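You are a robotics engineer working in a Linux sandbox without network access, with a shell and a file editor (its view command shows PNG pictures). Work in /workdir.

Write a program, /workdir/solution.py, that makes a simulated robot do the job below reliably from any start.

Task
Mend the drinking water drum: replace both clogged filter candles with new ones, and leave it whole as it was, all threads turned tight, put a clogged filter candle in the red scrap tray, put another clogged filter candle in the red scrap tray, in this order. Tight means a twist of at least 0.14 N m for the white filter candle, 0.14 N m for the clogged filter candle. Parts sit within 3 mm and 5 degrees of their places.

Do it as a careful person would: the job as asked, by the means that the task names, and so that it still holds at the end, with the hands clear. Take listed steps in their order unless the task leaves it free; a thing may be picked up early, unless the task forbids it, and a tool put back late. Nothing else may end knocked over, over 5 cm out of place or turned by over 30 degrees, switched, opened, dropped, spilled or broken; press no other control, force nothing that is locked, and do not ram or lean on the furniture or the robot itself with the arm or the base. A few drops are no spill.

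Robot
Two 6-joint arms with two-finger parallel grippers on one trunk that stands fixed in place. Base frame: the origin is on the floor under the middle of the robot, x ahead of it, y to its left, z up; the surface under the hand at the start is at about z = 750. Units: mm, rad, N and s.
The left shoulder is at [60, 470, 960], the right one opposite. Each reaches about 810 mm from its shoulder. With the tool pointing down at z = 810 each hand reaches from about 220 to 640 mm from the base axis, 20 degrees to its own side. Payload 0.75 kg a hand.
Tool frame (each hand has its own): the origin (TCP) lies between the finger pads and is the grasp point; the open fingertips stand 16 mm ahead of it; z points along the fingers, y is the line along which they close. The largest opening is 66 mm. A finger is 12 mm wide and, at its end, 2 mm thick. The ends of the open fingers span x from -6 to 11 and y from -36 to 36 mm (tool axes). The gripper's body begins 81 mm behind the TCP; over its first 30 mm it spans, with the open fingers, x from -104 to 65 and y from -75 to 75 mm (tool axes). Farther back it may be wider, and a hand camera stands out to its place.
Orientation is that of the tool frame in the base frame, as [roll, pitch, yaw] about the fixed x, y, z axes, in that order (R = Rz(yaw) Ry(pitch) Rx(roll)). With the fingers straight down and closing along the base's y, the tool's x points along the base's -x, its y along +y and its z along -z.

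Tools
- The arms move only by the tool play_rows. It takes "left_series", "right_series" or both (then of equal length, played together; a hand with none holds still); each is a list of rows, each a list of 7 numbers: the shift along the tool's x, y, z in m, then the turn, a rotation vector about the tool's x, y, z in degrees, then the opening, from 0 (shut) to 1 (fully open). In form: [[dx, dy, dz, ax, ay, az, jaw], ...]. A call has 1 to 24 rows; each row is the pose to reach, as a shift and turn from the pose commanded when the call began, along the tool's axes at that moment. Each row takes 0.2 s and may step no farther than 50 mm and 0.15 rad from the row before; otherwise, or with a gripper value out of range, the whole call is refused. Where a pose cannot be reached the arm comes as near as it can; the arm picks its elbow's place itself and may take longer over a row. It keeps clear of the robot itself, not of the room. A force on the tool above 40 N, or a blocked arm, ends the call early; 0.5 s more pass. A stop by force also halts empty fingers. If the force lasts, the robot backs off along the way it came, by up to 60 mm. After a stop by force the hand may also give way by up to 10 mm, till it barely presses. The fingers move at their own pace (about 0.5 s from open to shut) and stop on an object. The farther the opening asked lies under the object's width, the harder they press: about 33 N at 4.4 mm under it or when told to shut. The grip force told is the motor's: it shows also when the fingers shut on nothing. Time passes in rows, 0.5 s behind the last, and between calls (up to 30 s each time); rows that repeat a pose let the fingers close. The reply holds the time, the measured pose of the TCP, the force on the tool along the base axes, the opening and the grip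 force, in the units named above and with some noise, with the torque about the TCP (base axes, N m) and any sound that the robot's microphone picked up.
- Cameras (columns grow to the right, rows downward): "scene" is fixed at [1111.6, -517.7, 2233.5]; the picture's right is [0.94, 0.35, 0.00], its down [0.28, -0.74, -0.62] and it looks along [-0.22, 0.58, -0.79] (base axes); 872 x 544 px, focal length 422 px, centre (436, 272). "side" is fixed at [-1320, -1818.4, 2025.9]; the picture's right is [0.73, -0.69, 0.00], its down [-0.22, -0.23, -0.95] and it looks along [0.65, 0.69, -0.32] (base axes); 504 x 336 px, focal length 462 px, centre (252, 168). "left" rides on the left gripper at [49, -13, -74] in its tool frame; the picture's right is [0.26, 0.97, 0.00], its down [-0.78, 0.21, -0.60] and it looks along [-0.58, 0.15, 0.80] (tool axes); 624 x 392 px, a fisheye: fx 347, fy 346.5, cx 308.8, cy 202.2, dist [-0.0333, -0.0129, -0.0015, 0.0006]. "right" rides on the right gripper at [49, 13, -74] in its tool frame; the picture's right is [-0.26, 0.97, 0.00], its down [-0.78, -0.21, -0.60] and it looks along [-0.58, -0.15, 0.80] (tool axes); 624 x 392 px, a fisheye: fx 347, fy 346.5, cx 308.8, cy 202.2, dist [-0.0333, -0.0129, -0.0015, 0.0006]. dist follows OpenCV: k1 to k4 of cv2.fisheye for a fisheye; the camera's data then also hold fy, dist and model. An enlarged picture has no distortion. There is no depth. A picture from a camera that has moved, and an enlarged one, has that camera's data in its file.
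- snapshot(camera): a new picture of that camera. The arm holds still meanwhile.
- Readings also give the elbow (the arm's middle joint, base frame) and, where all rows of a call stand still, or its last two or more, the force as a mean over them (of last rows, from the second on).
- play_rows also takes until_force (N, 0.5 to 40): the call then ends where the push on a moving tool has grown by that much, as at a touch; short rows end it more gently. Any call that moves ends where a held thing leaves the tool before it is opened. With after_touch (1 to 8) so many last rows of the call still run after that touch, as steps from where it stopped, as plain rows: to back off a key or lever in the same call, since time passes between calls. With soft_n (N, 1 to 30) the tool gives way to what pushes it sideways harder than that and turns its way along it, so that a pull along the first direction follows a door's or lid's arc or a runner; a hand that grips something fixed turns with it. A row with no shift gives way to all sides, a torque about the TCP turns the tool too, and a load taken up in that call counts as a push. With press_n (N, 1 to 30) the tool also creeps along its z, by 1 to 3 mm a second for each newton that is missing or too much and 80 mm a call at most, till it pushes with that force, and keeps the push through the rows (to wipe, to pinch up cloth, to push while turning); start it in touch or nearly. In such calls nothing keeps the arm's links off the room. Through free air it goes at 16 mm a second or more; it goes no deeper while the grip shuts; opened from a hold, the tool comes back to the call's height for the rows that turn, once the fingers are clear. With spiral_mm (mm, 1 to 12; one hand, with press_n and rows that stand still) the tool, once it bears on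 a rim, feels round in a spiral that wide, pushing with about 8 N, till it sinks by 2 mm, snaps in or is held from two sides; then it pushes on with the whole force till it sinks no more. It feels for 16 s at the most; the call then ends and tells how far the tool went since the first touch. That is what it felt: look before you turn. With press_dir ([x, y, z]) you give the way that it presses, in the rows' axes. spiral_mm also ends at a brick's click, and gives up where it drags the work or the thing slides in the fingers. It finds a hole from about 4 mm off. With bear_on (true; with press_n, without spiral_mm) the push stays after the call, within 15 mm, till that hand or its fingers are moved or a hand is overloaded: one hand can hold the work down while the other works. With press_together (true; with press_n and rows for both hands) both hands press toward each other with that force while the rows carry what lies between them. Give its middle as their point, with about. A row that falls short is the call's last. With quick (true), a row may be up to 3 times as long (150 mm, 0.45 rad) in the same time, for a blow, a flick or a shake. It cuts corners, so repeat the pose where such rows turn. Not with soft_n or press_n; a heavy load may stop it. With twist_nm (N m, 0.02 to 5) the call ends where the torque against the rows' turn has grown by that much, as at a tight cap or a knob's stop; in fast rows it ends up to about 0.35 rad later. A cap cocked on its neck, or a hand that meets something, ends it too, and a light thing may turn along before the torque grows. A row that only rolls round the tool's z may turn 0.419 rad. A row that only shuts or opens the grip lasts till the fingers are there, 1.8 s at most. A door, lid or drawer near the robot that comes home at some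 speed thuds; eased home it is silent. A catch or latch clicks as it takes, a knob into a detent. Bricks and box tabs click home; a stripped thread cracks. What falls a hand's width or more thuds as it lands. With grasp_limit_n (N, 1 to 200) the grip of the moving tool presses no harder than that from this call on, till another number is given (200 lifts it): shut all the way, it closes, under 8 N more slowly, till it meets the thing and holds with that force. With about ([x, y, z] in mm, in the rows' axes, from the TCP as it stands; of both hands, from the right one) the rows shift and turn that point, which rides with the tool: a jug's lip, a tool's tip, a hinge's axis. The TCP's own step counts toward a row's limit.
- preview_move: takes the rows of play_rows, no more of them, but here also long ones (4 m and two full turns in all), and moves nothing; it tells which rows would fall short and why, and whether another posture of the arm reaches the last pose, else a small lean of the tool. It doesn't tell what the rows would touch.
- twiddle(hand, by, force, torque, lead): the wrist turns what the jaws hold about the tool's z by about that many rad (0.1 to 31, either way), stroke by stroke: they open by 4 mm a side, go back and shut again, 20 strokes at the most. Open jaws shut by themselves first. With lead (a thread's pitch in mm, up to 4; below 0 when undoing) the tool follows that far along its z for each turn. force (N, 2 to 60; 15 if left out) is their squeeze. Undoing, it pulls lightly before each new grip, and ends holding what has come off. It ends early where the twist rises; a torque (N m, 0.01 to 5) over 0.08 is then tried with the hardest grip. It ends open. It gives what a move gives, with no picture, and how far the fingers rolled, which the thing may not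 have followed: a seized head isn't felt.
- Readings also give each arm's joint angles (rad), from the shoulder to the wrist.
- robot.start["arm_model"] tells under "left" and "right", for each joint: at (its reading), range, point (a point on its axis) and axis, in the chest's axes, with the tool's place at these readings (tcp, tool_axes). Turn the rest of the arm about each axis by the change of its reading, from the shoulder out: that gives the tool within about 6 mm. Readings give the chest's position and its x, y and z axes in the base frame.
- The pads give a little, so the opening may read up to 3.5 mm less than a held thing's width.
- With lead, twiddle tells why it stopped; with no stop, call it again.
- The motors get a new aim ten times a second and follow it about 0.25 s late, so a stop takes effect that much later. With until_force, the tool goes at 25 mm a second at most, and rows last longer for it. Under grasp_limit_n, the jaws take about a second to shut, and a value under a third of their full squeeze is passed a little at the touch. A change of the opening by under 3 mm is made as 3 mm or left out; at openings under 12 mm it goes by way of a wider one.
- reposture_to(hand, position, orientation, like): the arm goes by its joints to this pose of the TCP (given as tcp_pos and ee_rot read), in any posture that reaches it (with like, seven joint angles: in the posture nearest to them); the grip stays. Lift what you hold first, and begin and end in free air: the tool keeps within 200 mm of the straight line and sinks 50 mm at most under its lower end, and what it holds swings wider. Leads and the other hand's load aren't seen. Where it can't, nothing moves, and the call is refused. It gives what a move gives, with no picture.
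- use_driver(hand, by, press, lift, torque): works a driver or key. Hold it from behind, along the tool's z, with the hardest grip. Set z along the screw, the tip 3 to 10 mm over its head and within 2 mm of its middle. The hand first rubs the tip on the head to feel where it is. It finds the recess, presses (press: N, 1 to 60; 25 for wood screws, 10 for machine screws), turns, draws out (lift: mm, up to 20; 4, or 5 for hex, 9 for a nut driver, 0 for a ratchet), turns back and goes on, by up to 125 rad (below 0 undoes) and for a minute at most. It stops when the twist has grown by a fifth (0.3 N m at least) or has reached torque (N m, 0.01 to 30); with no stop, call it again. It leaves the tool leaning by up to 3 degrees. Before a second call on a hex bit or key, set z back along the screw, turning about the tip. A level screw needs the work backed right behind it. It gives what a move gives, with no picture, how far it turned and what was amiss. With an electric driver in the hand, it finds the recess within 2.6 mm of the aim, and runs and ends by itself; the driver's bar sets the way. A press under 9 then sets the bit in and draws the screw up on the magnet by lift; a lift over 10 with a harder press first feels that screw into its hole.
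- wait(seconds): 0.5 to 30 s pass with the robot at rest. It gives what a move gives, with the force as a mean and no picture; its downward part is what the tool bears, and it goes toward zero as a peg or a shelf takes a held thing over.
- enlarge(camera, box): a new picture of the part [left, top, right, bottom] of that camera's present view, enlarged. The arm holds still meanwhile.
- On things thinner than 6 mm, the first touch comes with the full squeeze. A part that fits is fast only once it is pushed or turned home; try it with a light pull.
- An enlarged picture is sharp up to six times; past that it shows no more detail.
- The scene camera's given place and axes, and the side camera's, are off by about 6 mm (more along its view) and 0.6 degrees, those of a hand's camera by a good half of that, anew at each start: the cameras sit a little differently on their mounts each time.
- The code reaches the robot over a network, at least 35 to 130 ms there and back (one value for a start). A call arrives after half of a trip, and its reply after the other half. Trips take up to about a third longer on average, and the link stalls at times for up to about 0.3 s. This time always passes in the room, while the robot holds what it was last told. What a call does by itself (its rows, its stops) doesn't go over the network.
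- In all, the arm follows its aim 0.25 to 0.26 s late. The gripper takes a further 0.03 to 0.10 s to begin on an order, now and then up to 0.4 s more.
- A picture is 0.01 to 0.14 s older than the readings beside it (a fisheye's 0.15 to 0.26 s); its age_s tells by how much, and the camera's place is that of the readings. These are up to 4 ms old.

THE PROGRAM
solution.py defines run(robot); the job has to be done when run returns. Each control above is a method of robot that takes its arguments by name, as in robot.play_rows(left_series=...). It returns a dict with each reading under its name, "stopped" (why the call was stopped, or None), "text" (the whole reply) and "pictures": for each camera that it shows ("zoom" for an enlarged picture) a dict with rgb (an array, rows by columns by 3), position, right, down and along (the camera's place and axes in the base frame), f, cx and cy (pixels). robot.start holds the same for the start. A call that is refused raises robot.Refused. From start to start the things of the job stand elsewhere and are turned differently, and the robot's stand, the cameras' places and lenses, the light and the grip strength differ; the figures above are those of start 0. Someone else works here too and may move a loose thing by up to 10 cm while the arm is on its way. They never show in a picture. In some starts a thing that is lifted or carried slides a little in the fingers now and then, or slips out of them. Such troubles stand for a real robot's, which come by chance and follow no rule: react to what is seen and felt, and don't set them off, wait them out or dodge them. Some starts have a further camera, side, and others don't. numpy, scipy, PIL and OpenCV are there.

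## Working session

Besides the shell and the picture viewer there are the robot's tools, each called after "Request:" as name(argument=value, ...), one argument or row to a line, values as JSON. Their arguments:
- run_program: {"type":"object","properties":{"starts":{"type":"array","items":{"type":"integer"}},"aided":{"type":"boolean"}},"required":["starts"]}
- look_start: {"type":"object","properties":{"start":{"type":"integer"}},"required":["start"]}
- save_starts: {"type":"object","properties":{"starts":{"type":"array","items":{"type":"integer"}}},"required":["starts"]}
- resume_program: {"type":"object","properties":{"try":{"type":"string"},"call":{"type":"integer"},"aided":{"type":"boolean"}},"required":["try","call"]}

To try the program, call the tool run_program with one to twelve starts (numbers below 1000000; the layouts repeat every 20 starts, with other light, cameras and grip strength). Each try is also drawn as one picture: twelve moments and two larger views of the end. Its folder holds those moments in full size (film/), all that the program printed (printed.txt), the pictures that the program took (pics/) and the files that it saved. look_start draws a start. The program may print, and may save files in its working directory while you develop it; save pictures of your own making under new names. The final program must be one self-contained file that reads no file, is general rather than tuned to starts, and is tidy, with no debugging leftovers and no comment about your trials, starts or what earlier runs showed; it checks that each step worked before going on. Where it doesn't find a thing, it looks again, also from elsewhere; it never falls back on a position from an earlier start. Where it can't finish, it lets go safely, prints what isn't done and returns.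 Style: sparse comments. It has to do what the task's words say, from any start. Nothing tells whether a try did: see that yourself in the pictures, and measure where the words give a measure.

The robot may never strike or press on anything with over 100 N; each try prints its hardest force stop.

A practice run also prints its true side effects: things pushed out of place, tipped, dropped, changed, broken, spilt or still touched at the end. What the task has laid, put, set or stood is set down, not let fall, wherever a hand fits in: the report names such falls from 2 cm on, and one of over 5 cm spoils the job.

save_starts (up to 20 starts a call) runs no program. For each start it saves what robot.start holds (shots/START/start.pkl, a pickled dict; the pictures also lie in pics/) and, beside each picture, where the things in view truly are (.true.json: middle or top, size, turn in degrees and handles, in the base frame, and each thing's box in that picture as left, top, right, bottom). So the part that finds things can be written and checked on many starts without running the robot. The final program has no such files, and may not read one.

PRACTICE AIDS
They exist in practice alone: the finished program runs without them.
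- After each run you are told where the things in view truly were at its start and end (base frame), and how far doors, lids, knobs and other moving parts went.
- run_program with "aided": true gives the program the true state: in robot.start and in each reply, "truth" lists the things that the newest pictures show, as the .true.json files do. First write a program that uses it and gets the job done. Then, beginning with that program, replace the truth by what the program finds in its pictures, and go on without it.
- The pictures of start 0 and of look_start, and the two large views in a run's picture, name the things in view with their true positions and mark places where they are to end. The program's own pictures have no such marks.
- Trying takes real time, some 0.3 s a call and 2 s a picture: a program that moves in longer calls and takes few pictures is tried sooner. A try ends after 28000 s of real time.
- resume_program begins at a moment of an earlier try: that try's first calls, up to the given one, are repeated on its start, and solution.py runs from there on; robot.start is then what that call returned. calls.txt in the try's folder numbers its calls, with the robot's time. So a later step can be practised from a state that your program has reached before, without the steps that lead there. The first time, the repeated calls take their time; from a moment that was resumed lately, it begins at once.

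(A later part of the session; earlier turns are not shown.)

```bash
cd /workdir && ls runs | tail -15; cat w/l.sh w/t.sh; grep -n "close_drum" runs/016_start59/log.txt; awk '/== close_drum/,/== scrap/' runs/016_start59/log.txt | cut -c1-230 | head -90
```

```text
015_start37
015_start38
015_start39
016_start22
016_start25
016_start40
016_start41
016_start43
016_start44
016_start46
016_start47
016_start48
016_start49
016_start50
016_start59
#!/bin/bash
# l.sh RUN from to : log between calls
awk -v a=$2 -v b=$3 '/^#/{n=substr($1,2)+0} n>=a && n<=b' ../runs/$1/log.txt | sed 's/stops so far: [0-9]*, the hardest at [0-9]* N//' | cut -c1-${4:-220}
#!/bin/bash
# t.sh RUN before : context of troubles
grep -v "SNAP" ../runs/$1/log.txt | sed 's/stops so far: [0-9]*, the hardest at [0-9]* N//' | cut -c1-${3:-200} | grep -B${2:-6} "TROUBLE"
742:== close_drum [] try 0 t1031.9
771:#585 SNAP l close_drum.fit drum[718,514,780]y-89t0 whit[519,410,849]y96t0 whit[519,310,849]y71t0 clog[488,30,784]y-50t92 clog[434,82,784]y-62t92 DRUM[519,360,838]y-90t0 filt[846,144,892]y-90t0
801:!! TROUBLE the lid does not sit in the drum ['close_drum']
803:== close_drum [] try 1 t1106.2
== close_drum [] try 0 t1031.9
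     plan [ 0.24  0.26  1.15 -0.    1.72 -0.26] [ 479.  368. 1082.] [ 0.01 -0.   -1.  ]
#565 t1039.7 look_at.go l 18 [469.3, 372.5, 1086.2] q [ 0.21  0.25  1.15  0.05  1.78 -0.21] F [-2.1, 0.4, -9.3] tw 0.05 w 57.1
#566 SNAP l seek.look_at drum[718,514,780]y-89t0 whit[519,410,849]y96t0 whit[520,310,849]y72t0 clog[488,30,784]y-50t92 clog[434,82,784]y-62t92 DRUM[520,360,838]y-90t0
     find drum 0.68/321 [527.8 354.5 838.5] tilt 0.7 yaw 88.8 err [ 7.8 -5.5  0.5]
     track drum 0.68/321 [527.8 354.6 838.5] tilt 0.5 yaw 88.9 err [ 7.8 -5.4  0.5] moved [-0.1 -0.1  0.5] 
     plan [ 0.34  0.5   1.15 -0.    1.49  2.91] [527. 305. 890.] [ 0. -0. -1.]
#567 t1047.3 close_on.grip l 2 [469.6, 372.0, 1088.7] q [ 0.21  0.25  1.15  0.05  1.78 -0.21] F [11.5, -2.1, 3.5] tw 0.05 w 66.0
#568 t1053.0 close_on.go l 24 [502.4, 336.6, 1019.8] q [0.27 0.4  1.16 0.05 1.63 1.66] F [-2.2, 0.6, 4.0] tw 0.0 w 66.0
#569 t1056.9 close_on.go l 17 [519.1, 311.7, 969.8] q [0.31 0.49 1.17 0.05 1.52 2.96] F [2.4, -0.5, 5.7] tw 0.01 w 66.0
#570 SNAP l close_on.see drum[718,514,780]y-89t0 whit[519,410,849]y96t0 whit[520,310,849]y72t0 clog[488,30,784]y-50t92 clog[434,82,784]y-62t92 DRUM[520,360,838]y-90t0 filt[846,144,892]y-90t0
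     track drum 0.76/353 [527.5 357.4 838.2] tilt 0.3 yaw 89.1 err [ 7.5 -2.6  0.2] moved [-0.7  2.5  0.2] 
#571 t1058.8 close_on.move l 4 [518.0, 314.9, 936.2] q [0.3  0.51 1.25 0.07 1.42 2.93] F [3.4, -1.2, 5.7] tw 0.02 w 66.0
#572 SNAP l close_on.see drum[718,514,780]y-89t0 whit[519,410,849]y96t0 whit[520,310,849]y72t0 clog[488,30,784]y-50t92 clog[434,82,784]y-62t92 DRUM[520,360,838]y-90t0 filt[846,144,892]y-90t0
     track drum 0.81/315 [526.9 358.5 838.5] tilt 0.4 yaw 90.1 err [ 6.9 -1.5  0.5] moved [-0.9  0.4  0.5] 
#573 t1060.9 close_on.move l 6 [516.3, 315.0, 890.0] q [0.31 0.55 1.35 0.05 1.29 2.98] F [3.9, -0.9, 6.1] tw 0.06 w 66.0
#574 t1061.9 close_on.move l 2 [516.9, 315.2, 889.5] q [0.31 0.55 1.35 0.04 1.29 2.96] F [-16.7, 5.6, -1.3] tw -0.01 w 66.0
#575 t1062.9 close_on.move l 2 [517.2, 314.2, 891.0] q [0.31 0.55 1.35 0.04 1.29 2.96] F [-17.5, 5.3, -1.7] tw 0.01 w 66.0
#576 t1064.6 close_on.grip l 2 [517.6, 314.6, 891.0] q [0.31 0.55 1.35 0.05 1.29 2.96] F [-5.2, 1.6, 2.8] tw -0.05 w 45.4
#577 t1065.5 snug.press l 2 [517.4, 315.1, 891.1] q [0.31 0.54 1.35 0.05 1.28 2.95] F [19.6, -7.0, 26.8] tw 0.08 w 45.4
#578 t1066.3 snug.roll l 1 [517.4, 315.1, 891.1] q [0.31 0.54 1.35 0.05 1.28 2.95] F [9.7, -4.3, 24.0] tw -0.47 w 45.4
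#579 t1067.1 snug.roll l 1 [517.4, 315.1, 891.1] q [0.31 0.54 1.35 0.05 1.28 2.95] F [7.9, -5.1, 23.4] tw -0.46 w 45.4
     snug True undone 0.45
#580 t1067.8 fit.roll l 1 [517.4, 315.1, 891.1] q [0.31 0.54 1.35 0.05 1.28 2.95] F [1.0, -0.7, 21.0] tw 0.01 w 45.4
#581 t1068.8 release.press l 2 [517.3, 314.9, 890.8] q [0.31 0.55 1.35 0.05 1.28 2.95] F [16.0, -7.1, 1.6] tw -0.05 w 45.4
#582 t1070.0 release.grip l 2 [516.3, 316.0, 890.4] q [0.3  0.54 1.35 0.05 1.29 2.95] F [11.5, -4.4, -0.4] tw -0.04 w 57.4
#583 t1072.2 release.move l 8 [516.9, 316.2, 958.2] q [0.3  0.49 1.21 0.05 1.49 2.95] F [-1.3, -0.6, -9.1] tw -0.07 w 57.4
#584 SNAP l fit.see drum[718,514,780]y-89t0 whit[519,410,849]y96t0 whit[519,310,849]y71t0 clog[488,30,784]y-50t92 clog[434,82,784]y-62t92 DRUM[519,360,838]y-90t0 filt[846,144,892]y-90t0
     track drum 0.80/317 [526.4 358.2 838.5] tilt 0.2 yaw 89.9 err [ 7.4 -1.8  0.5] moved [-0.3 -0.2  0.5] 
#585 SNAP l close_drum.fit drum[718,514,780]y-89t0 whit[519,410,849]y96t0 whit[519,310,849]y71t0 clog[488,30,784]y-50t92 clog[434,82,784]y-62t92 DRUM[519,360,838]y-90t0 filt[846,144,892]y-90t0
     track new0 0.73/102 [526.5 308.2 849.3] tilt 0.5 err [ 7.5 -1.8  0.3] moved [ 0.2  0.  -0.1] 
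     gauge [0.6 0. ]
     plan [-0.06  0.71  1.24  0.    0.63 -0.  ] [521. 358. 954.] [ 0.53  0.04 -0.85]
#586 t1074.2 close_on.grip l 2 [516.6, 315.9, 959.9] q [0.3  0.49 1.21 0.05 1.49 2.95] F [-2.5, 0.6, -7.8] tw -0.01 w 65.5
#587 t1080.4 close_on.go l 24 [643.1, 443.6, 985.0] q [0.03 0.47 1.24 0.06 0.93 0.92] F [22.5, -0.6, 2.8] tw -0.02 w 65.5
#588 t1083.6 close_on.go l 13 [678.4, 518.6, 1015.1] q [-0.09  0.46  1.25  0.07  0.67  0.01] F [15.6, 1.3, -0.1] tw 0.05 w 65.5
#589 t1085.9 close_on.go l 8 [676.5, 515.1, 862.9] q [-0.08  0.71  1.25  0.05  0.67  0.05] F [-16.6, -0.7, 1.2] tw -0.07 w 65.5
#590 SNAP l close_on.see drum[718,514,780]y-89t0 whit[519,410,849]y96t0 whit[519,310,849]y71t0 clog[488,30,784]y-50t92 DRUM[519,360,838]y-90t0 filt[846,144,892]y-90t0 chai[730,651,459]y-4t0
     track lid 0.90/154 [728.7 509.  779.4] tilt 0.0 err [10.7 -5.  -0.6] moved [-0.   1.6 -0.8] 
#591 t1087.5 close_on.move l 4 [693.3, 517.2, 828.8] q [-0.09  0.83  1.15  0.06  0.66  0.02] F [-17.7, -2.8, 3.2] tw 0.1 w 65.5
#592 t1088.5 close_on.move l 2 [696.2, 518.8, 830.1] q [-0.09  0.83  1.13  0.06  0.66  0.04] F [-21.4, -3.3, 0.7] tw 0.13 w 65.5
#593 SNAP l close_on.see drum[718,514,780]y-89t0 whit[519,410,849]y96t0 whit[519,310,849]y71t0 clog[488,30,784]y-50t92 DRUM[519,360,838]y-90t0 filt[846,144,892]y-90t0 chai[730,651,459]y-4t0
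     track lid 0.88/166 [729.1 507.8 779.2] tilt 0.3 err [11.1 -6.2 -0.8] moved [ 0.3 -1.1 -1. ] 
#594 t1090.4 close_on.move l 5 [714.6, 516.6, 797.8] q [-0.08  0.96  0.99  0.04  0.68  0.06] F [-25.3, -1.4, 2.8] tw -0.07 w 65.5
#595 t1092.1 close_on.grip l 2 [715.1, 516.5, 798.1] q [-0.08  0.96  0.99  0.03  0.68  0.07] F [-13.3, 0.2, 4.4] tw 0.07 w 31.0
#596 t1095.5 carry_lid.move l 14 [715.1, 512.2, 965.0] q [-0.08  0.85  0.62  0.04  1.19  0.04] F [-19.8, -2.0, -8.6] tw -0.02 w 31.0
#597 SNAP l carry_lid.see drum[716,510,947]y-90t1 whit[519,410,849]y96t0 whit[519,310,849]y71t0 clog[488,30,784]y-50t92 DRUM[519,360,838]y-90t0 filt[846,144,892]y-90t0
     track lid 0.84/125 [728.5 506.3 945.9] tilt 1.2 err [12.5 -3.7 -1.1] moved [ 0.5 -1.  -1.2] 
#598 t1098.7 carry_lid.move l 12 [510.5, 367.4, 981.7] q [ 0.31  0.1   1.79 -0.27  0.81  0.64] F [16.7, -3.3, -2.4] tw -0.02 w 31.0
#599 SNAP l carry_lid.see drum[516,360,966]y-88t2 whit[487,384,849]y97t0 whit[489,284,849]y73t0 clog[488,30,784]y-50t92 DRUM[488,334,838]y-89t0 filt[846,144,892]y-90t0
     track lid 0.81/125 [525.3 357.2 965.4] tilt 1.4 err [ 9.3 -2.8 -0.6] moved [ 0.6  0.1 -0.1] 
#600 t1100.2 lower.move l 3 [510.4, 368.9, 968.7] q [ 0.3   0.12  1.81 -0.26  0.79  0.61] F [0.8, -0.3, 4.6] tw 0.0 w 31.0
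#601 t1101.1 lower.move l 2 [514.2, 368.1, 964.9] q [ 0.3   0.14  1.8  -0.25  0.79  0.61] F [-14.3, 3.1, -2.9] tw 0.04 w 31.0
#602 t1102.1 lower.move l 2 [512.5, 370.7, 961.9] q [ 0.29  0.14  1.8  -0.27  0.78  0.61] F [1.9, -1.4, 5.1] tw -0.05 w 31.0
#603 t1103.1 lower.move l 2 [511.6, 368.2, 961.2] q [ 0.3   0.14  1.81 -0.26  0.79  0.62] F [-2.2, 2.0, 0.7] tw 0.06 w 31.0
#604 t1104.9 lower.move l 6 [515.7, 369.2, 954.8] q [ 0.3   0.15  1.83 -0.28  0.73  0.65] F [1.1, -1.4, 14.4] tw -0.0 w 31.0
#605 SNAP l lid_lean.see drum[520,361,938]y-88t0 whit[487,384,849]y97t0 whit[489,284,849]y73t0 clog[488,30,784]y-50t92 DRUM[488,334,838]y-89t0 filt[846,144,892]y-90t0
     track lid 0.83/125 [529.8 356.6 938. ] tilt 0.3 err [ 9.8 -4.4  0. ] moved [-0.7  0.   0. ] 
     lean [ 0.3 -0. ]
!! TROUBLE the lid does not sit in the drum ['close_drum']
#606 t1106.2 recover.move l 3 [516.5, 367.4, 969.5] q [ 0.29  0.14  1.78 -0.24  0.79  0.6 ] F [0.1, 0.6, -11.5] tw 0.09 w 31.0
== close_drum [] try 1 t1106.2
     plan [ 0.32  0.13  1.75 -0.29  0.78  0.57] [724. 505. 803.] [ 0.52  0.04 -0.85]
#607 t1107.6 carry_lid.move l 2 [516.2, 367.5, 980.1] q [ 0.29  0.12  1.76 -0.23  0.82  0.59] F [0.4, -0.4, -10.9] tw 0.06 w 31.0
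#608 SNAP l carry_lid.see drum[521,360,964]y-89t1 whit[487,384,849]y97t0 whit[489,284,849]y73t0 clog[488,30,784]y-50t92 DRUM[488,334,838]y-89t0 filt[846,144,892]y-90t0
     track lid 0.82/126 [530.8 357.3 963.6] tilt 0.9 err [ 9.8 -2.7 -0.4] moved [-0.  0. -0.] 
#609 t1110.6 carry_lid.move l 11 [719.9, 516.2, 983.7] q [-0.08  0.85  0.58  0.04  1.19  0.05] F [-6.6, -1.3, -0.6] tw 0.02 w 31.0
#610 SNAP l carry_lid.see drum[723,514,968]y-90t2 whit[487,384,849]y97t0 whit[489,284,849]y73t0 clog[488,30,784]y-50t92 DRUM[488,334,838]y-89t0 filt[846,144,892]y-90t0
     track lid 0.89/124 [734.9 508.4 966.7] tilt 1.4 err [11.9 -5.6 -1.3] moved [-0.1  0.  -0. ] 
#611 t1114.0 lower.move l 13 [711.4, 517.0, 814.2] q [-0.08  0.93  1.    0.02  0.71  0.09] F [2.8, 0.7, 3.4] tw -0.03 w 31.0
#612 t1115.0 lower.move l 2 [711.3, 516.0, 808.4] q [-0.07  0.94  0.98  0.01  0.73  0.1 ] F [-27.3, -1.4, 0.3] tw -0.04 w 31.0
#613 t1116.0 lower.move l 2 [714.4, 515.1, 812.1] q [-0.07  0.94  0.97  0.02  0.73  0.07] F [-9.5, 0.1, -6.4] tw 0.02 w 31.0
#614 t1117.6 lower.move l 5 [716.2, 514.5, 799.3] q [-0.07  0.96  0.99  0.03  0.68  0.07] F [5.7, 0.3, 4.6] tw 0.04 w 31.0
#615 t1118.6 release.press l 2 [716.5, 514.7, 798.9] q [-0.07  0.96  0.99  0.03  0.67  0.07] F [17.8, 1.9, -0.7] tw -0.03 w 31.0
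#616 t1119.7 release.grip l 2 [716.2, 514.8, 798.8] q [-0.07  0.96  0.99  0.03  0.67  0.07] F [16.9, 1.3, -1.4] tw -0.07 w 57.0
#617 t1122.1 release.move l 9 [681.0, 513.1, 859.8] q [-0.07  0.72  1.24  0.02  0.64  0.09] F [22.3, 1.8, -6.3] tw -0.04 w 57.0
#618 SNAP l open_drum.see drum[720,510,780]y-89t0 whit[487,384,849]y97t0 whit[489,284,849]y73t0 clog[488,30,784]y-50t92 DRUM[488,334,838]y-89t0 filt[846,144,892]y-90t0 chai[730,651,459]y-4t0
     track lid 0.89/154 [731.  504.2 778.9] tilt 0.1 err [11.  -5.8 -1.1] moved [ 2.2 -2.1 -1.3] 
     plan [ 0.29  0.28  1.12 -0.    1.73  0.3 ] [ 478.  344. 1082.] [ 0.01  0.   -1.  ]
#619 t1127.2 look_at.go l 6 [686.1, 513.4, 934.3] q [-0.07  0.6   1.24  0.01  0.65  0.09] F [13.4, 2.0, -4.1] tw -0.07 w 57.0
#620 t1130.9 look_at.go l 15 [464.1, 347.7, 1083.2] q [0.27 0.26 1.15 0.06 1.78 0.34] F [2.2, 0.4, -6.7] tw 0.01 w 57.0
#621 SNAP l seek.look_at drum[720,510,780]y-89t0 whit[487,384,849]y97t0 whit[489,284,849]y73t0 clog[488,30,784]y-50t92 clog[434,82,784]y-62t92 DRUM[488,334,838]y-89t0
     find drum 0.64/315 [496.6 332.9 837.9] tilt 0.6 yaw 89.8 err [ 8.6 -1.1 -0.1]
     track drum 0.64/314 [496.6 333.  837.9] tilt 0.3 yaw 90.1 err [ 8.6 -1.  -0.1] moved [-0.1 -0.2 -0.1] 
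     plan [-0.05  0.65  1.44  0.    0.35 -0.  ] [491. 333. 953.] [ 0.64  0.04 -0.77]
#622 t1141.7 close_on.grip l 2 [463.3, 346.9, 1087.3] q [0.27 0.26 1.14 0.06 1.78 0.34] F [2.7, 0.2, -4.5] tw -0.02 w 66.0
#623 t1145.9 close_on.go l 17 [677.5, 513.6, 938.4] q [-0.08  0.51  1.45  0.05  0.39  0.03] F [3.7, -0.7, 5.2] tw 0.05 w 66.0
#624 t1147.7 close_on.go l 6 [665.3, 517.4, 853.0] q [-0.09  0.65  1.45  0.05  0.4   0.02] F [1.4, 0.0, 4.4] tw -0.08 w 66.0
#625 SNAP l close_on.see drum[720,510,780]y-89t0 whit[487,384,849]y97t0 whit[489,284,849]y73t0 clog[488,30,784]y-50t92 DRUM[488,334,838]y-89t0 filt[846,144,892]y-90t0 chai[730,651,459]y-4t0
     track lid 0.90/152 [731.4 503.3 779.1] tilt 0.8 err [11.4 -6.7 -0.9] moved [ 0.4 -1.1 -1.1] 
```

```bash
cd /workdir && cat w/fake.py; cat w/r.py; cat w/g.py
```

```text
# kinematic stand-in with made-up vision: python fake.py START [slip_at_call]; log in w/fake_START.txt
import pickle,numpy as np,json,glob,sys,os
n=int(sys.argv[1]); os.environ['DEVLOG']=f'/workdir/w/fake_{n}.txt'
exec(open('/workdir/solution.py').read())
opt=dict(a.split('=') for a in sys.argv[2:])
class Fake:
    class Refused(Exception): pass
    def __init__(s):
        s.start=pickle.load(open(f'/workdir/shots/{n}/start.pkl','rb')); s.t=0; s.n=0
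        D=[o for f in glob.glob(f'/workdir/shots/{n}/pics/*scene.true.json') for o in json.load(open(f))['things'] if o['name']=='drum lid'][0]['centre']; D=np.r_[D[:2],759.]
        s.W=dict(lid=pose(D+150*Z),drum=pose(D,rot(np.pi/2*Z)),tray=pose(D+[43,-485,0]),new0=pose(D+[-95,-535,131],downward(0)),new1=pose(D+[-95,-445,131],downward(0)))
        s.sock={'clogged0':[0,0.],'clogged1':[1,0.]}; s.sync()
        s.c={k:Chain(s.start,k) for k in ('left','right')}; s.q={k:np.array(s.start[k+'_joint angles'])[s.c[k].live] for k in s.c}; s.w=dict(left=66,right=66); s.h={}; s.tw=0; s.least=(99,)
    def sync(s):
        for c,(k,u) in s.sock.items(): s.W[c]=s.W['drum']@pose((100*k-50,0,153.5+min(u,8*np.pi)/2/np.pi*1.75),downward(0))
    def reply(s,stopped=None):
        s.n+=1
        if str(s.n) in opt:
            what=opt[str(s.n)].split(',')
            if what[0]=='slip':
                for k,(c,_) in list(s.h.items()):
                    if c not in s.sock:
                        p=s.W[c][:3,3]; del s.h[k]; s.w[k]=0; s.W[c]=pose((p[0],p[1],759)) if c=='lid' else Candle.at((p[0]+float(what[1]),p[1]+float(what[2]),784),float(what[3]),np.pi/2); say('FAKE slip',c)
            else: s.W[what[0]]=shifted(s.W[what[0]],[float(what[1]),float(what[2]),0]); s.sync(); say('FAKE moved',what)
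        r=dict(stopped=stopped,text='',t=round(s.t,1),truth=[],pictures={})
        for k in s.c:
            q=np.zeros(7); q[s.c[k].live]=s.q[k]
            r.update({k+'_joint angles':list(q),k+'_tcp_pos':list(s.c[k].fk(s.q[k])[:3,3].round(1).tolist()),k+'_ee_rot':Rotation.from_matrix(s.c[k].fk(s.q[k])[:3,:3]).as_euler('xyz'),k+'_force':[0,0,0],k+'_ft_torque':[0,0,s.tw],k+'_gripper_width':s.w[k]})
        return r
    def to(s,k,q):
        q0=s.q[k]; s.q[k]=q; T=s.c[k].fk(q); s.tw=0
        j=DEV['job']; a=j.arms[k=='right']; g=j.gaps(a,[q+a.offset],[] if j.calibrated else j.furniture).min()
        if g<-7: say('FAKE close',k,round(g))
        if k in s.h:
            c,H=s.h[k]
            if c in s.sock:
                kk,u=s.sock[c]; d=(T@H)[:3,3]-s.W[c][:3,3]
                if u>8*np.pi and d[2]>6: del s.sock[c]
                else:
                    if abs(q-q0)[:5].max()<1e-4:
                        s.sock[c][1]=max(0,u+q[5]-q0[5])
                        if s.sock[c][1]==0: s.tw=.45
                    elif norm(d[:2])>3.9: s.W['drum']=shifted(s.W['drum'],d*[1,1,0])
                    s.sync(); return
            s.W[c]=T@H
            if c=='lid':
                floor=909 if norm((s.W[c]-s.W['drum'])[:2,3])<100 else 759; s.W[c][2,3]=max(s.W[c][2,3],floor)
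            elif c[:3]=='new':
                for kk in (0,1):
                    d=apply(inv(s.W['drum'])@s.W[c],127*Z)-[100*kk-50,0,26.5]
                    if norm(d[:2])<3 and d[2]<7: s.sock[c]=[kk,8*np.pi]; s.sync(); s.h[k]=c,inv(T)@s.W[c]
    def play_rows(s,left_series=None,right_series=None,**kw):
        k='left' if left_series else 'right'; rows=left_series or right_series; T0=s.c[k].fk(s.q[k]); last=np.eye(4); assert len(rows)<=24; s.t+=0.6
        for r in rows:
            D=pose(np.array(r[:3])*1000,rot(np.radians(r[3:6]))); d=gap(last,D); last=D; s.t+=.2
            assert norm(d[:3])<=50 and norm(d[3:])<=(0.419 if norm(d[:5])<1e-6 else 0.15),d
            s.to(k,s.c[k].ik(T0@D))
            if s.tw and 'twist_nm' in kw: return s.reply('twist')
        jaw=rows[-1][6]; T=s.c[k].fk(s.q[k])
        if jaw>.5: s.w[k]=66*jaw; s.h.pop(k,None)
        elif s.w[k]>50:
            s.w[k]=0
            for c,W in s.W.items():
                p=apply(inv(W),T[:3,3])
                if c=='lid' and norm(p-37*Z)<15 or c[-1] in '01' and norm(p[:2])<9 and 10<p[2]<100: s.h[k]=c,inv(T)@W; s.w[k]=31 if c=='lid' else 45
        return s.reply()
    def reposture_to(s,hand,position,orientation,like):
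        q=np.array(like)[s.c[hand].live]; s.t+=0.8+abs(q-s.q[hand]).max()/1.4
        for v in np.linspace(s.q[hand],q,6)[1:]: s.to(hand,v)
        return s.reply()
    def snapshot(s,camera):
        p=dict(s.start['pictures'][camera]); c=s.c[camera]
        T=s.c[camera].fk(s.q[camera])@inv(c.fk(np.array(s.start[camera+'_joint angles'])[c.live]))@camera_pose(p)
        p.update(position=T[:3,3],right=T[:3,0],down=T[:3,1],along=T[:3,2]); return dict(s.reply(),pictures={camera:p})
F=Fake(); DEV['most']=int(opt.get('most',9))
def match(v,t,T,spread):
    W=F.W[tag(t)]
    if isinstance(t,(Lid,Candle)): W=W@pose(R=rot(bearing(W[:3,:2].T@T[:3,0])*Z))
    P,S,tints=v.outline(t,W); d=gap(T@pose(t.MIDDLE),W@pose(t.MIDDLE))
    if len(P)<20 or abs(d/np.diag(spread)).max()>5: return Fit(v,t,T)
    N=S/np.sum(S**2,1,keepdims=True); J=np.c_[N,np.cross(P-apply(W,t.MIDDLE),N)]
    if isinstance(t,(Lid,Candle)): pass
    return Fit(v,t,W,J.T@J*.3,np.full(len(P),.8),tints)
View.match=match; View.scan=lambda v,t,g,radius=40:[F.W[tag(t)] if isinstance(t,(Candle,Drum)) else pose(F.W[tag(t)][:3,3],t.resting()[:3,:3])]; View.blobs=lambda *a:[]
Candle.admits=lambda s,f:f.share(BLUE)>.3; Candle.has_colour=lambda *a:True
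_init=Arm.__init__
def init(s,*a): _init(s,*a); s.lag*=0
Arm.__init__=init; Arm.SLACK=Arm.SLACK*0; Arm.STIFFNESS=1e5
run(F)
print(n,'t',round(F.t),'calls',F.n,F.sock,{k:apply(inv(F.W['drum' if k=='lid' else 'tray'])@F.W[k],60*Z).round().tolist() for k in ('lid','clogged0','clogged1')})
# helpers for full runs (3-tuple logs)
import pickle,sys,os,glob,json,time
os.environ['DEVLOG']='/dev/null'
from lib import grid
src=''.join(open(f'/workdir/src/{f}.py').read() for f in 'kin things vision arm room survey job'.split()); exec(src)
np.set_printoptions(precision=2,suppress=True,linewidth=200)
class Run:
    def __init__(s,name):
        s.name=name; s.start,s.LOG,s.EV=pickle.load(open(f'/workdir/runs/{name}/log.pkl','rb'))
        class Rb: start=s.start
        s.Rb=Rb; s.job=j=Job(Rb)
        s.T=dict(lid=j.lid,tray=j.tray,drum=j.drum,**{f'new{k}':j.new[k] for k in (0,1)},**{f'clogged{k}':j.clogged[k] for k in (0,1)})
    def state(s,n):
        "job as it was when call n was made"
        e=s.LOG[n-1]; j=s.job
        j.things=[s.T[k] for k in e['things']]
        for k,(T,lost) in e['things'].items(): s.T[k].T,s.T[k].lost=T.copy(),lost
        j.drum.candles=[c and s.T[c[0]] for c in e['sockets']]
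        for c in e['sockets']:
            if c: s.T[c[0]].undone=c[1]
        for a in j.arms:
            st=e['arms'][a.side]; a.raw,a.slack,a.width,a.command,a.hold,a.jaw=st['raw'],st['slack'],st['width'],st['command'],st['hold'],st['jaw']; a.correct(st['error']); a.held=st['held'] and s.T[st['held']]
        return e
    def view(s,n):
        e=s.state(n); a=s.job.arms[e['kw']['camera']=='right']; s.Rb.snapshot=lambda camera:e['r']
        v=a.look(); v.n=n; v.truth=e['r'].get('truth',[]); return v
def show(v,fits,sc=1,txt=''):
    im=v.lens['rgb'].copy(); im[v.open==0]=(im[v.open==0]*0.7+[0,0,50]).astype(np.uint8)
    im=cv2.resize(im,None,fx=sc,fy=sc,interpolation=cv2.INTER_CUBIC if sc>1 else cv2.INTER_AREA)
    for f in fits:
        P,S,t=v.outline(f.thing,f.T)
        if not len(P): continue
        cl,pl=v.edges(P,S,t,6); H=(cl*np.exp(-pl**2/2)).max(1)
        for u,h in zip(v.pixels(P),H): cv2.circle(im,tuple(np.rint(((u+.5)*sc-.5)*16).astype(int)),int(16*max(1.2,sc*.9)),(0,255,0) if h>.4 else (255,0,255),-1,cv2.LINE_AA,4)
    cv2.putText(im,f"{getattr(v,'n','')} "+' '.join(f'{f.support:.2f}' for f in fits)+txt,(5,18),0,0.55,(255,255,0),2); return im
import sys
from lib import *
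d='../runs/'+sys.argv[1]
s,LOG=pickle.load(open(d+"/log.pkl","rb"))[:2]
sc=float(sys.argv[3]); want=[int(a) for a in sys.argv[4:]]
T=[]
for e in LOG:
    if e['r'].get('pictures') and (not want or e['n'] in want):
        for c,p in e['r']['pictures'].items():
            im=p['rgb']; k=sc*624/im.shape[1]
            im=cv2.resize(im,None,fx=k,fy=k,interpolation=cv2.INTER_AREA if k<1 else cv2.INTER_CUBIC); cv2.putText(im,f"{e['n']}{c[0]}",(5,18),0,0.6,(0,255,0),2); T.append(im)
grid(T,int(sys.argv[2]),'o.png')
```

```bash
cd /workdir/w && ./l.sh 016_start47 570 590 250; ls ../runs/016_start47; cat ../runs/016_start47/printed.txt; for r in ../runs/01[56]_*; do echo $r $(grep -A2 "carry_lid.move" $r/log.txt | grep "carry_lid.see" | sed 's/.*carry_lid.see//' | grep -o "drum\[[0-9,-]*\]y[-0-9]*t[0-9]*" | tr '\n' ' '); done
```

```text
#570 t1020.0 look_at.go l 21 [415.4, 360.4, 1086.6] q [ 0.3   0.21  1.23 -0.01  1.94 -0.29] F [-16.4, 5.7, -10.5] tw -0.06 w 57.8
#571 SNAP l seek.look_at drum[618,518,780]y-91t0 whit[422,411,849]y85t0 whit[421,311,849]y20t0 clog[424,59,783]y-42t92 clog[362,120,784]y161t92 DRUM[421,361,838]y-91t0
     find drum 0.70/315 [418.7 365.7 838.3] tilt 0.8 yaw 91.0 err [-2.3  4.7  0.3]
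     track drum 0.70/314 [418.7 365.5 838.3] tilt 0.4 yaw 90.6 err [-2.3  4.5  0.3] moved [-0.   0.3  0.3] 
     plan [-0.08  0.44  1.65  0.    0.63 -0.  ] [415. 365. 954.] [ 0.41  0.04 -0.91]
#572 t1028.4 close_on.grip l 2 [415.8, 359.9, 1087.2] q [ 0.31  0.21  1.22 -0.01  1.94 -0.29] F [-2.0, 1.1, -1.2] tw 0.03 w 65.7
#573 t1032.5 close_on.go l 17 [592.4, 511.0, 932.3] q [-0.07  0.33  1.66 -0.01  0.6  -0.01] F [3.4, -0.6, 5.7] tw -0.06 w 65.7
#574 t1034.1 close_on.go l 5 [585.5, 512.8, 874.7] q [-0.08  0.44  1.65 -0.01  0.61 -0.04] F [-13.7, -1.1, 1.6] tw -0.04 w 65.7
#575 SNAP l close_on.see drum[618,518,780]y-91t0 whit[422,411,849]y85t0 whit[421,311,849]y20t0 clog[424,59,783]y-42t92 clog[362,120,784]y161t92 DRUM[421,361,838]y-91t0 filt[746,144,892]y-90t0
     track lid 0.85/149 [616.6 518.5 781.5] tilt 0.6 err [-1.4  0.5  1.5] moved [0.6 1.4 1.3] 
#576 t1035.7 close_on.move l 4 [602.7, 513.0, 836.4] q [-0.08  0.56  1.6   0.    0.55 -0.05] F [-15.6, -1.4, 3.8] tw 0.06 w 65.7
#577 SNAP l close_on.see drum[646,484,780]y-91t0 whit[422,411,849]y85t0 whit[421,311,849]y20t0 clog[424,59,783]y-42t92 clog[362,120,784]y161t92 DRUM[421,361,838]y-91t0 filt[746,144,892]y-90t0 chai[630,651,459]y-4t0
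     track lid 0.38/161 [620.2 502.3 785.6] tilt 7.8 err [-25.8  18.3   5.6] moved [  4.5 -17.4   5.5] UNSURE
!! TROUBLE the lid was not seen at its place ['close_drum', 'carry_lid', 'close_on', 'see']
== close_drum [] try 1 t1035.7
     plan [-0.09  0.1   1.77  0.    1.02 -0.26] [485. 509. 973.] [ 0.25  0.02 -0.97]
#578 t1040.0 look_at.go l 11 [490.3, 507.7, 972.6] q [-0.08  0.1   1.76 -0.02  1.   -0.29] F [16.8, 1.1, -0.4] tw -0.08 w 65.7
#579 SNAP l seek.look_at drum[646,484,780]y-91t0 whit[422,411,849]y85t0 whit[421,311,849]y20t0 clog[424,59,783]y-42t92 clog[362,120,784]y161t92 DRUM[421,361,838]y-91t0
     find lid 0.93/130 [645.  485.1 781.7] tilt 0.8 err [-1.   1.1  1.7]
     track lid 0.93/130 [645.  485.1 781.6] tilt 0.9 err [-1.   1.1  1.6] moved [ 0.1 -0.   1.4] 
     plan [ 0.33  0.18  1.26 -0.11  1.92 -0.74] [ 414.  372. 1089.] [-0.17  0.17 -0.97]
#580 t1049.3 look_at.go l 13 [418.5, 368.3, 1087.1] q [ 0.34  0.19  1.25 -0.13  1.9  -0.79] F [-16.3, 6.8, -10.0] tw 0.01 w 65.7
#581 SNAP l seek.look_at drum[646,484,780]y-91t0 whit[422,411,849]y85t0 whit[421,311,849]y20t0 clog[424,59,783]y-42t92 clog[362,120,784]y161t92 DRUM[421,361,838]y-91t0
     find drum 0.72/320 [417.7 362.2 839.1] tilt 0.4 yaw 90.2 err [-3.3  1.2  1.1]
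     track drum 0.72/320 [417.6 362.1 839. ] tilt 0.2 yaw 90.2 err [-3.4  1.1  1. ] moved [0.1 0.2 1. ] 
     plan [-0.02  0.52  1.51 -0.    0.69  0.  ] [414. 362. 954.] [ 0.41  0.01 -0.91]
#582 t1063.4 close_on.go l 16 [621.8, 484.2, 940.0] q [-0.02  0.41  1.51 -0.01  0.66 -0.01] F [2.3, -0.7, 5.8] tw 0.13 w 65.7
#583 t1065.2 close_on.go l 6 [613.9, 480.3, 869.9] q [-0.01  0.53  1.52 -0.02  0.66 -0.01] F [-5.9, 0.0, 3.1] tw -0.04 w 65.7
#584 SNAP l close_on.see drum[646,484,780]y-91t0 whit[422,411,849]y85t0 whit[421,311,849]y20t0 clog[424,59,783]y-42t92 clog[362,120,784]y161t92 DRUM[421,361,838]y-91t0 filt[746,144,892]y-90t0 jar[900,150,861]y102t0 plas[900,150,808]y102t0
     track lid 0.88/147 [644.7 484.7 781.6] tilt 0.5 err [-1.3  0.7  1.6] moved [-0.4 -0.4  1.4] 
#585 t1066.8 close_on.move l 4 [628.2, 479.3, 835.4] q [-0.01  0.63  1.48 -0.02  0.6  -0.03] F [-16.7, -0.9, 3.0] tw 0.09 w 65.7
#586 SNAP l close_on.see drum[646,484,780]y-91t0 whit[422,411,849]y85t0 whit[421,311,849]y20t0 clog[424,59,783]y-42t92 clog[362,120,784]y161t92 DRUM[421,361,838]y-91t0 filt[746,144,892]y-90t0 chai[630,651,459]y-4t0 jar[900,150,861]y102t0 plas[900,150
     track lid 0.88/162 [644.5 485.9 782.1] tilt 0.6 err [-1.5  1.9  2.1] moved [-0.2  1.1  1.9] 
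#587 t1068.6 close_on.move l 5 [643.5, 480.8, 803.5] q [-0.02  0.73  1.41  0.01  0.56 -0.06] F [-18.2, -1.6, 5.0] tw 0.04 w 65.7
#588 t1069.6 close_on.move l 2 [645.1, 483.1, 805.8] q [-0.02  0.73  1.4  -0.01  0.56 -0.02] F [-7.8, -0.2, -5.2] tw -0.03 w 65.7
#589 t1070.9 close_on.grip l 2 [645.8, 483.9, 806.6] q [-0.02  0.73  1.4  -0.01  0.56 -0.03] F [-3.6, -0.8, 0.1] tw 0.01 w 31.4
#590 t1074.3 carry_lid.move l 14 [647.5, 486.5, 976.4] q [-0.03  0.54  1.12 -0.    1.05 -0.03] F [-1.0, -0.5, -10.9] tw 0.03 w 31.4
calls.txt
film
film.png
log.pkl
log.txt
pics
printed.txt
solution.py
Trouble: the lid was not seen at its place.
Done.
../runs/015_start22 drum[527,249,956]y-89t1 drum[700,434,957]y-90t0
../runs/015_start23 drum[426,149,955]y-90t1 drum[620,315,960]y-89t0 drum[621,314,957]y-88t1 drum[426,156,964]y-91t0
../runs/015_start25 drum[480,350,962]y-90t0 drum[652,530,953]y-90t0
../runs/015_start27 drum[427,348,957]y-91t1 drum[616,514,958]y-91t0 drum[621,514,956]y-90t1 drum[425,360,973]y-88t1
../runs/015_start31 drum[480,201,961]y-90t0 drum[650,386,963]y-90t0 drum[648,387,956]y-90t1 drum[463,222,967]y-90t1
../runs/015_start33 drum[430,152,959]y-90t0 drum[602,335,958]y-90t0 drum[601,333,952]y-90t1 drum[408,166,966]y-87t1
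../runs/015_start34 drum[433,203,963]y-90t0 drum[606,380,960]y-92t0 drum[608,379,955]y-92t0 drum[412,206,971]y-92t1
../runs/015_start35 drum[479,152,957]y-90t1 drum[653,336,956]y-89t0 drum[655,330,944]y-88t1 drum[485,156,962]y-91t0
../runs/015_start36 drum[528,301,956]y-91t0 drum[702,485,960]y-91t1 drum[702,486,962]y-90t0 drum[522,298,969]y-89t1
../runs/015_start37 drum[432,252,960]y-90t0 drum[604,433,955]y-90t0 drum[606,430,956]y-88t0 drum[423,257,970]y-86t2
../runs/015_start38 drum[531,251,960]y-90t0 drum[706,430,959]y-91t0 drum[706,427,958]y-94t1 drum[521,252,967]y-97t0
../runs/015_start39 drum[529,349,962]y-91t0 drum[698,533,962]y-91t1 drum[696,532,946]y-91t2 drum[534,358,964]y-91t0
../runs/016_start22 drum[528,250,955]y-90t1 drum[702,432,957]y-95t0
../runs/016_start25 drum[481,351,964]y-90t0 drum[651,531,954]y-90t0 drum[658,531,950]y-90t1 drum[477,365,976]y-88t2
../runs/016_start40 drum[431,253,960]y-90t1 drum[605,429,961]y-91t0 drum[609,429,956]y-92t0 drum[411,245,967]y-88t1
../runs/016_start41 drum[426,154,956]y-89t3 drum[601,332,963]y-90t1 drum[600,328,964]y-90t0 drum[414,144,964]y-90t1
../runs/016_start43 drum[436,153,964]y-89t0 drum[604,329,962]y-90t0 drum[605,332,943]y-88t1 drum[424,146,968]y-86t1
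../runs/016_start44 drum[427,253,958]y-90t2 drum[606,432,961]y-90t0 drum[611,435,960]y-83t0 drum[425,270,973]y-83t2
../runs/016_start46 drum[430,202,962]y-90t0 drum[619,362,961]y-91t0 drum[616,361,959]y-90t1 drum[422,210,960]y-91t1
../runs/016_start47 drum[426,349,959]y-92t2 drum[619,513,955]y-92t1 drum[648,487,951]y-91t1 drum[420,363,972]y-91t1
../runs/016_start48 drum[478,349,958]y-91t0 drum[650,532,960]y-91t1 drum[655,530,956]y-90t1 drum[479,345,973]y-91t2
../runs/016_start49 drum[432,251,963]y-89t0 drum[606,430,966]y-90t0 drum[603,432,962]y-88t0 drum[420,261,967]y-88t1
../runs/016_start50 drum[531,150,957]y-89t0 drum[701,333,957]y-90t0 drum[703,330,960]y-89t0 drum[539,155,966]y-88t1
../runs/016_start59 drum[527,346,958]y-90t1 drum[717,514,958]y-89t1 drum[716,510,947]y-90t1 drum[516,360,966]y-88t2 drum[521,360,964]y-89t1 drum[723,514,968]y-90t2 drum[718,513,949]y-89t1 drum[486,335,971]y-88t0
```

```bash
cd /workdir/w && ./t.sh 016_start22 14 260 | head -120
```

```text
#422 t789.0 close_on.move l 2 [525.7, 292.2, 892.4] q [ 0.39  0.56  1.31 -0.06  1.26 -2.94] F [-12.9, 5.4, -0.3] tw 0.02 w 65.9
#423 t790.0 close_on.move l 2 [532.0, 291.4, 901.7] q [ 0.39  0.56  1.28 -0.06  1.27 -2.94] F [-4.0, 1.3, -8.3] tw 0.07 w 65.9
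#424 t791.0 close_on.move l 2 [529.1, 288.3, 901.4] q [ 0.39  0.56  1.29 -0.07  1.27 -2.93] F [20.3, -8.1, -0.5] tw -0.02 w 65.9
#425 t792.0 close_on.move l 2 [524.2, 289.7, 894.3] q [ 0.39  0.56  1.31 -0.06  1.26 -2.95] F [4.7, -2.4, 4.7] tw 0.01 w 65.9
#426 t793.0 close_on.move l 2 [525.2, 290.9, 894.5] q [ 0.39  0.56  1.31 -0.05  1.26 -2.96] F [-15.4, 5.4, -1.9] tw -0.05 w 65.9
#427 t794.2 close_on.grip l 2 [525.1, 290.4, 894.5] q [ 0.39  0.56  1.31 -0.05  1.26 -2.96] F [-12.7, 2.9, 0.8] tw 0.01 w 46.1
#428 t795.2 turn.press l 2 [525.2, 290.5, 894.3] q [ 0.39  0.56  1.31 -0.05  1.26 -2.96] F [16.1, -8.0, 16.6] tw -0.01 w 46.1
#429 t798.2 turn.roll l 12 [526.0, 290.9, 894.6] q [ 0.38  0.56  1.31 -0.04  1.25  1.93] F [-1.1, -0.3, 11.0] tw 0.01 w 46.1
     turn True undone 28.41
#430 t799.7 take_out.move l 4 [527.0, 291.5, 905.8] q [ 0.38  0.55  1.28 -0.05  1.29  1.94] F [-1.8, 1.0, -10.7] tw 0.03 w 46.1
#431 t800.7 take_out.move l 2 [526.5, 291.0, 911.5] q [ 0.38  0.54  1.28 -0.04  1.3   1.9 ] F [18.6, -7.5, -3.3] tw -0.03 w 46.1
     track drum 0.87/83 [518.6 240.1 838.8] tilt 0.2 yaw 87.6 err [-3.4 -2.9  0.8] moved [0.2 1.6 0.8] 
     plan [0.37 0.51 0.89 0.01 1.74 1.97] [521. 290. 888.] [-0.   -0.01 -1.  ]
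#433 t803.2 take_out.move l 10 [525.7, 292.1, 968.5] q [ 0.38  0.5   1.17 -0.04  1.46  1.89] F [-9.7, 4.0, -3.5] tw -0.02 w 0.0 stopped in row 4 (left hand): the held thing left the tool; the commanded pose is now the measured one
!! TROUBLE the clogged candle slipped out of the left hand ['take_out', 'move', 'follow', 'play', 'ended', 'check_loads']
--
     find clogged1 None
#450 t860.8 park.go l 13 [343.7, 395.0, 1279.6] q [ 0.29 -0.46  1.41 -0.05  1.48 -0.09] F [-0.5, -2.9, -7.7] tw -0.01 w 57.6
     plan [ 0.95  0.97  0.56 -0.02  0.86 -1.58] [479. 110. 942.] [ 0.41  0.54 -0.74]
#451 t866.4 look_at.go r 24 [491.2, 104.8, 960.6] q [ 0.93  0.96  0.55  0.    0.87 -1.52] F [-14.7, -20.9, -2.3] tw 0.11 w 57.6
#452 t867.8 look_at.go r 4 [484.4, 117.9, 944.0] q [ 0.94  1.    0.51  0.01  0.84 -1.58] F [-16.9, -22.8, -1.5] tw -0.06 w 57.6
     find clogged1 None
     plan [1.   0.37 1.23 0.04 1.01 1.24] [ 357.    8. 1039.] [ 0.24  0.45 -0.86]
#454 t879.4 look_at.go r 24 [393.2, 51.0, 998.1] q [0.99 0.56 1.05 0.06 0.95 0.47] F [12.9, 19.0, 1.6] tw -0.03 w 57.6
#455 t882.5 look_at.go r 12 [353.9, 13.6, 1021.3] q [1.   0.39 1.25 0.09 0.99 1.25] F [10.4, 17.6, 2.4] tw -0.11 w 57.6
     find clogged1 None
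     plan [ 0.94  0.7   0.82  0.37  1.27 -1.11] [359.  59. 992.] [-0.08  0.48 -0.88]
#457 t894.2 look_at.go r 24 [362.5, 61.6, 1002.8] q [ 0.94  0.67  0.85  0.38  1.23 -0.97] F [-13.6, -18.9, -5.0] tw -0.01 w 57.6
#458 t895.8 look_at.go r 5 [362.4, 64.9, 1000.9] q [ 0.94  0.69  0.82  0.39  1.25 -1.1 ] F [-14.3, -17.8, -4.9] tw -0.03 w 57.6
     find clogged1 None
!! TROUBLE the clogged candle cannot be found ['lay_aside', 'fetch', 'seek']
== lay_aside ['clogged1'] try 1 t895.8
#460 t904.4 park.go r 22 [340.1, -381.4, 1287.9] q [ 0.29 -0.46  1.39  0.03  1.48  0.02] F [6.7, 3.3, 8.0] tw -0.0 w 57.6
     plan [0.21 0.46 1.07 0.32 1.73 0.58] [ 500.  314. 1024.] [-0.18 -0.28 -0.94]
#461 t909.0 look_at.go l 19 [502.4, 310.3, 1021.1] q [0.23 0.46 1.07 0.27 1.71 0.53] F [-22.1, 4.9, -9.4] tw 0.06 w 57.6
     find clogged1 None
     plan [0.32 0.52 0.95 0.24 1.72 1.11] [ 510.  274. 1025.] [-0.13 -0.21 -0.97]
#463 t918.2 look_at.go l 9 [514.9, 273.3, 1020.3] q [0.34 0.53 0.95 0.17 1.7  1.05] F [-19.9, 7.9, -8.4] tw 0.04 w 57.6
     find clogged1 0.58/71 [522.6 288.8 848.9] tilt 1.2 err [-2.4 -4.2 -7.1]
     track clogged1 0.62/72 [521.9 288.1 853.2] tilt 0.4 err [-3.1 -4.9 -2.8] moved [-0.8 -0.8  4.3] 
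#465 t929.7 park.go l 20 [349.0, 388.5, 1277.1] q [ 0.31 -0.44  1.4  -0.06  1.48 -0.08] F [7.6, -3.2, 14.9] tw -0.06 w 57.6
!! TROUBLE neither hand can take the clogged candle ['lay_aside', 'fetch']
== lay_aside ['clogged1'] try 2 t929.7
!! TROUBLE neither hand can take the clogged candle ['lay_aside', 'fetch']
== lay_aside ['clogged1'] try 3 t929.7
!! TROUBLE neither hand can take the clogged candle ['lay_aside', 'fetch']
== lay_aside ['clogged1'] try 4 t929.7
!! TROUBLE neither hand can take the clogged candle ['lay_aside', 'fetch']
```

```bash
cd /workdir/runs && for r in 0*; do if [ -f $r/log.txt ] && grep -q "slipped out" $r/log.txt; then echo "== $r"; grep -v SNAP $r/log.txt | grep -v "^     " | grep -B3 "slipped out" | sed 's/stops so far: [0-9]*, the hardest at [0-9]* N//' | cut -c1-190; fi; done; ls | wc -l
```

```text
== 013_start10
#692 t991.6 shut.grip r 2 [542.4, -137.9, 784.1] q [ 0.61  0.82  1.27 -0.02  0.72 -0.03] F [-1.0, 0.2, 3.0] Mz -0.06 w 45.6 
#693 t993.4 pick_up.move r 6 [538.7, -141.7, 824.2] q [ 0.61  0.75  1.24 -0.02  0.85 -0.03] F [-2.3, -0.5, -9.8] Mz -0.01 w 45.6 
#694 t995.3 go.jump r 0 [530.7, -259.0, 982.0] q [ 0.43  0.49  1.13 -0.02  1.41  0.2 ] F [3.2, 3.2, 5.3] Mz -0.03 w 0.0  stopped (right hand): the held thing left the tool; the commanded pos
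!! TROUBLE the clogged candle slipped out of the right hand ['scrap', 'seek', 'look_at', 'go', 'jump', 'ended', 'check_loads']
== 015_start33
#615 t1090.5 close_on.move r 2 [445.5, -137.9, 786.0] q [ 0.7   0.67  1.53  0.05  0.77 -0.01] F [-9.3, -7.5, 2.0] tw 0.07 w 65.5
#616 t1092.3 close_on.grip r 2 [445.8, -138.1, 785.9] q [ 0.7   0.67  1.53  0.04  0.78 -0.01] F [-8.5, -6.6, 3.8] tw 0.06 w 44.6
#617 t1095.0 pick_up.move r 7 [443.1, -139.0, 834.5] q [ 0.7   0.59  1.49  0.05  0.93 -0.01] F [1.9, 1.5, 0.6] tw 0.03 w 0.0 stopped in row 7 (right hand): the held thing left the tool; the 
!! TROUBLE the clogged candle slipped out of the right hand ['scrap', 'fetch', 'pick_up', 'move', 'follow', 'play', 'ended', 'check_loads']
== 015_start37
#660 t1160.2 close_on.move r 2 [453.4, -30.2, 786.6] q [0.84 0.81 1.29 0.   0.67 0.  ] F [-7.2, -5.7, -2.2] tw -0.07 w 66.0
#661 t1161.9 close_on.grip r 2 [454.1, -30.1, 787.2] q [0.84 0.81 1.29 0.   0.67 0.  ] F [-3.0, -1.6, -0.4] tw 0.04 w 45.5
#662 t1164.4 pick_up.move r 7 [452.8, -33.8, 837.1] q [ 0.84  0.72  1.26  0.01  0.81 -0.01] F [-2.7, -3.7, -0.4] tw -0.09 w 0.0 stopped in row 7 (right hand): the held thing left the tool; t
!! TROUBLE the clogged candle slipped out of the right hand ['scrap', 'fetch', 'pick_up', 'move', 'follow', 'play', 'ended', 'check_loads']
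== 015_start38
#635 t1105.1 close_on.grip r 2 [524.3, -50.1, 781.5] q [ 0.74  0.98  0.94 -0.03  0.9  -0.04] F [-17.8, -15.2, 3.7] tw -0.02 w 44.6
#636 t1107.2 pick_up.move r 7 [518.9, -55.1, 813.9] q [ 0.74  0.94  0.91 -0.03  1.02 -0.05] F [-2.7, -1.6, -10.1] tw -0.02 w 44.6
#638 t1111.8 lay.go r 6 [531.3, -45.9, 896.4] q [ 0.74  0.82  0.89 -0.03  1.03 -0.05] F [11.9, 8.4, 2.4] tw -0.02 w 0.0 stopped in row 5 (right hand): the held thing left the tool; the comma
!! TROUBLE the clogged candle slipped out of the right hand ['scrap', 'lay', 'go', 'sweep', 'follow', 'play', 'ended', 'check_loads']
== 016_start22
#430 t799.7 take_out.move l 4 [527.0, 291.5, 905.8] q [ 0.38  0.55  1.28 -0.05  1.29  1.94] F [-1.8, 1.0, -10.7] tw 0.03 w 46.1
#431 t800.7 take_out.move l 2 [526.5, 291.0, 911.5] q [ 0.38  0.54  1.28 -0.04  1.3   1.9 ] F [18.6, -7.5, -3.3] tw -0.03 w 46.1
#433 t803.2 take_out.move l 10 [525.7, 292.1, 968.5] q [ 0.38  0.5   1.17 -0.04  1.46  1.89] F [-9.7, 4.0, -3.5] tw -0.02 w 0.0 stopped in row 4 (left hand): the held thing left the tool; th
!! TROUBLE the clogged candle slipped out of the left hand ['take_out', 'move', 'follow', 'play', 'ended', 'check_loads']
65
```

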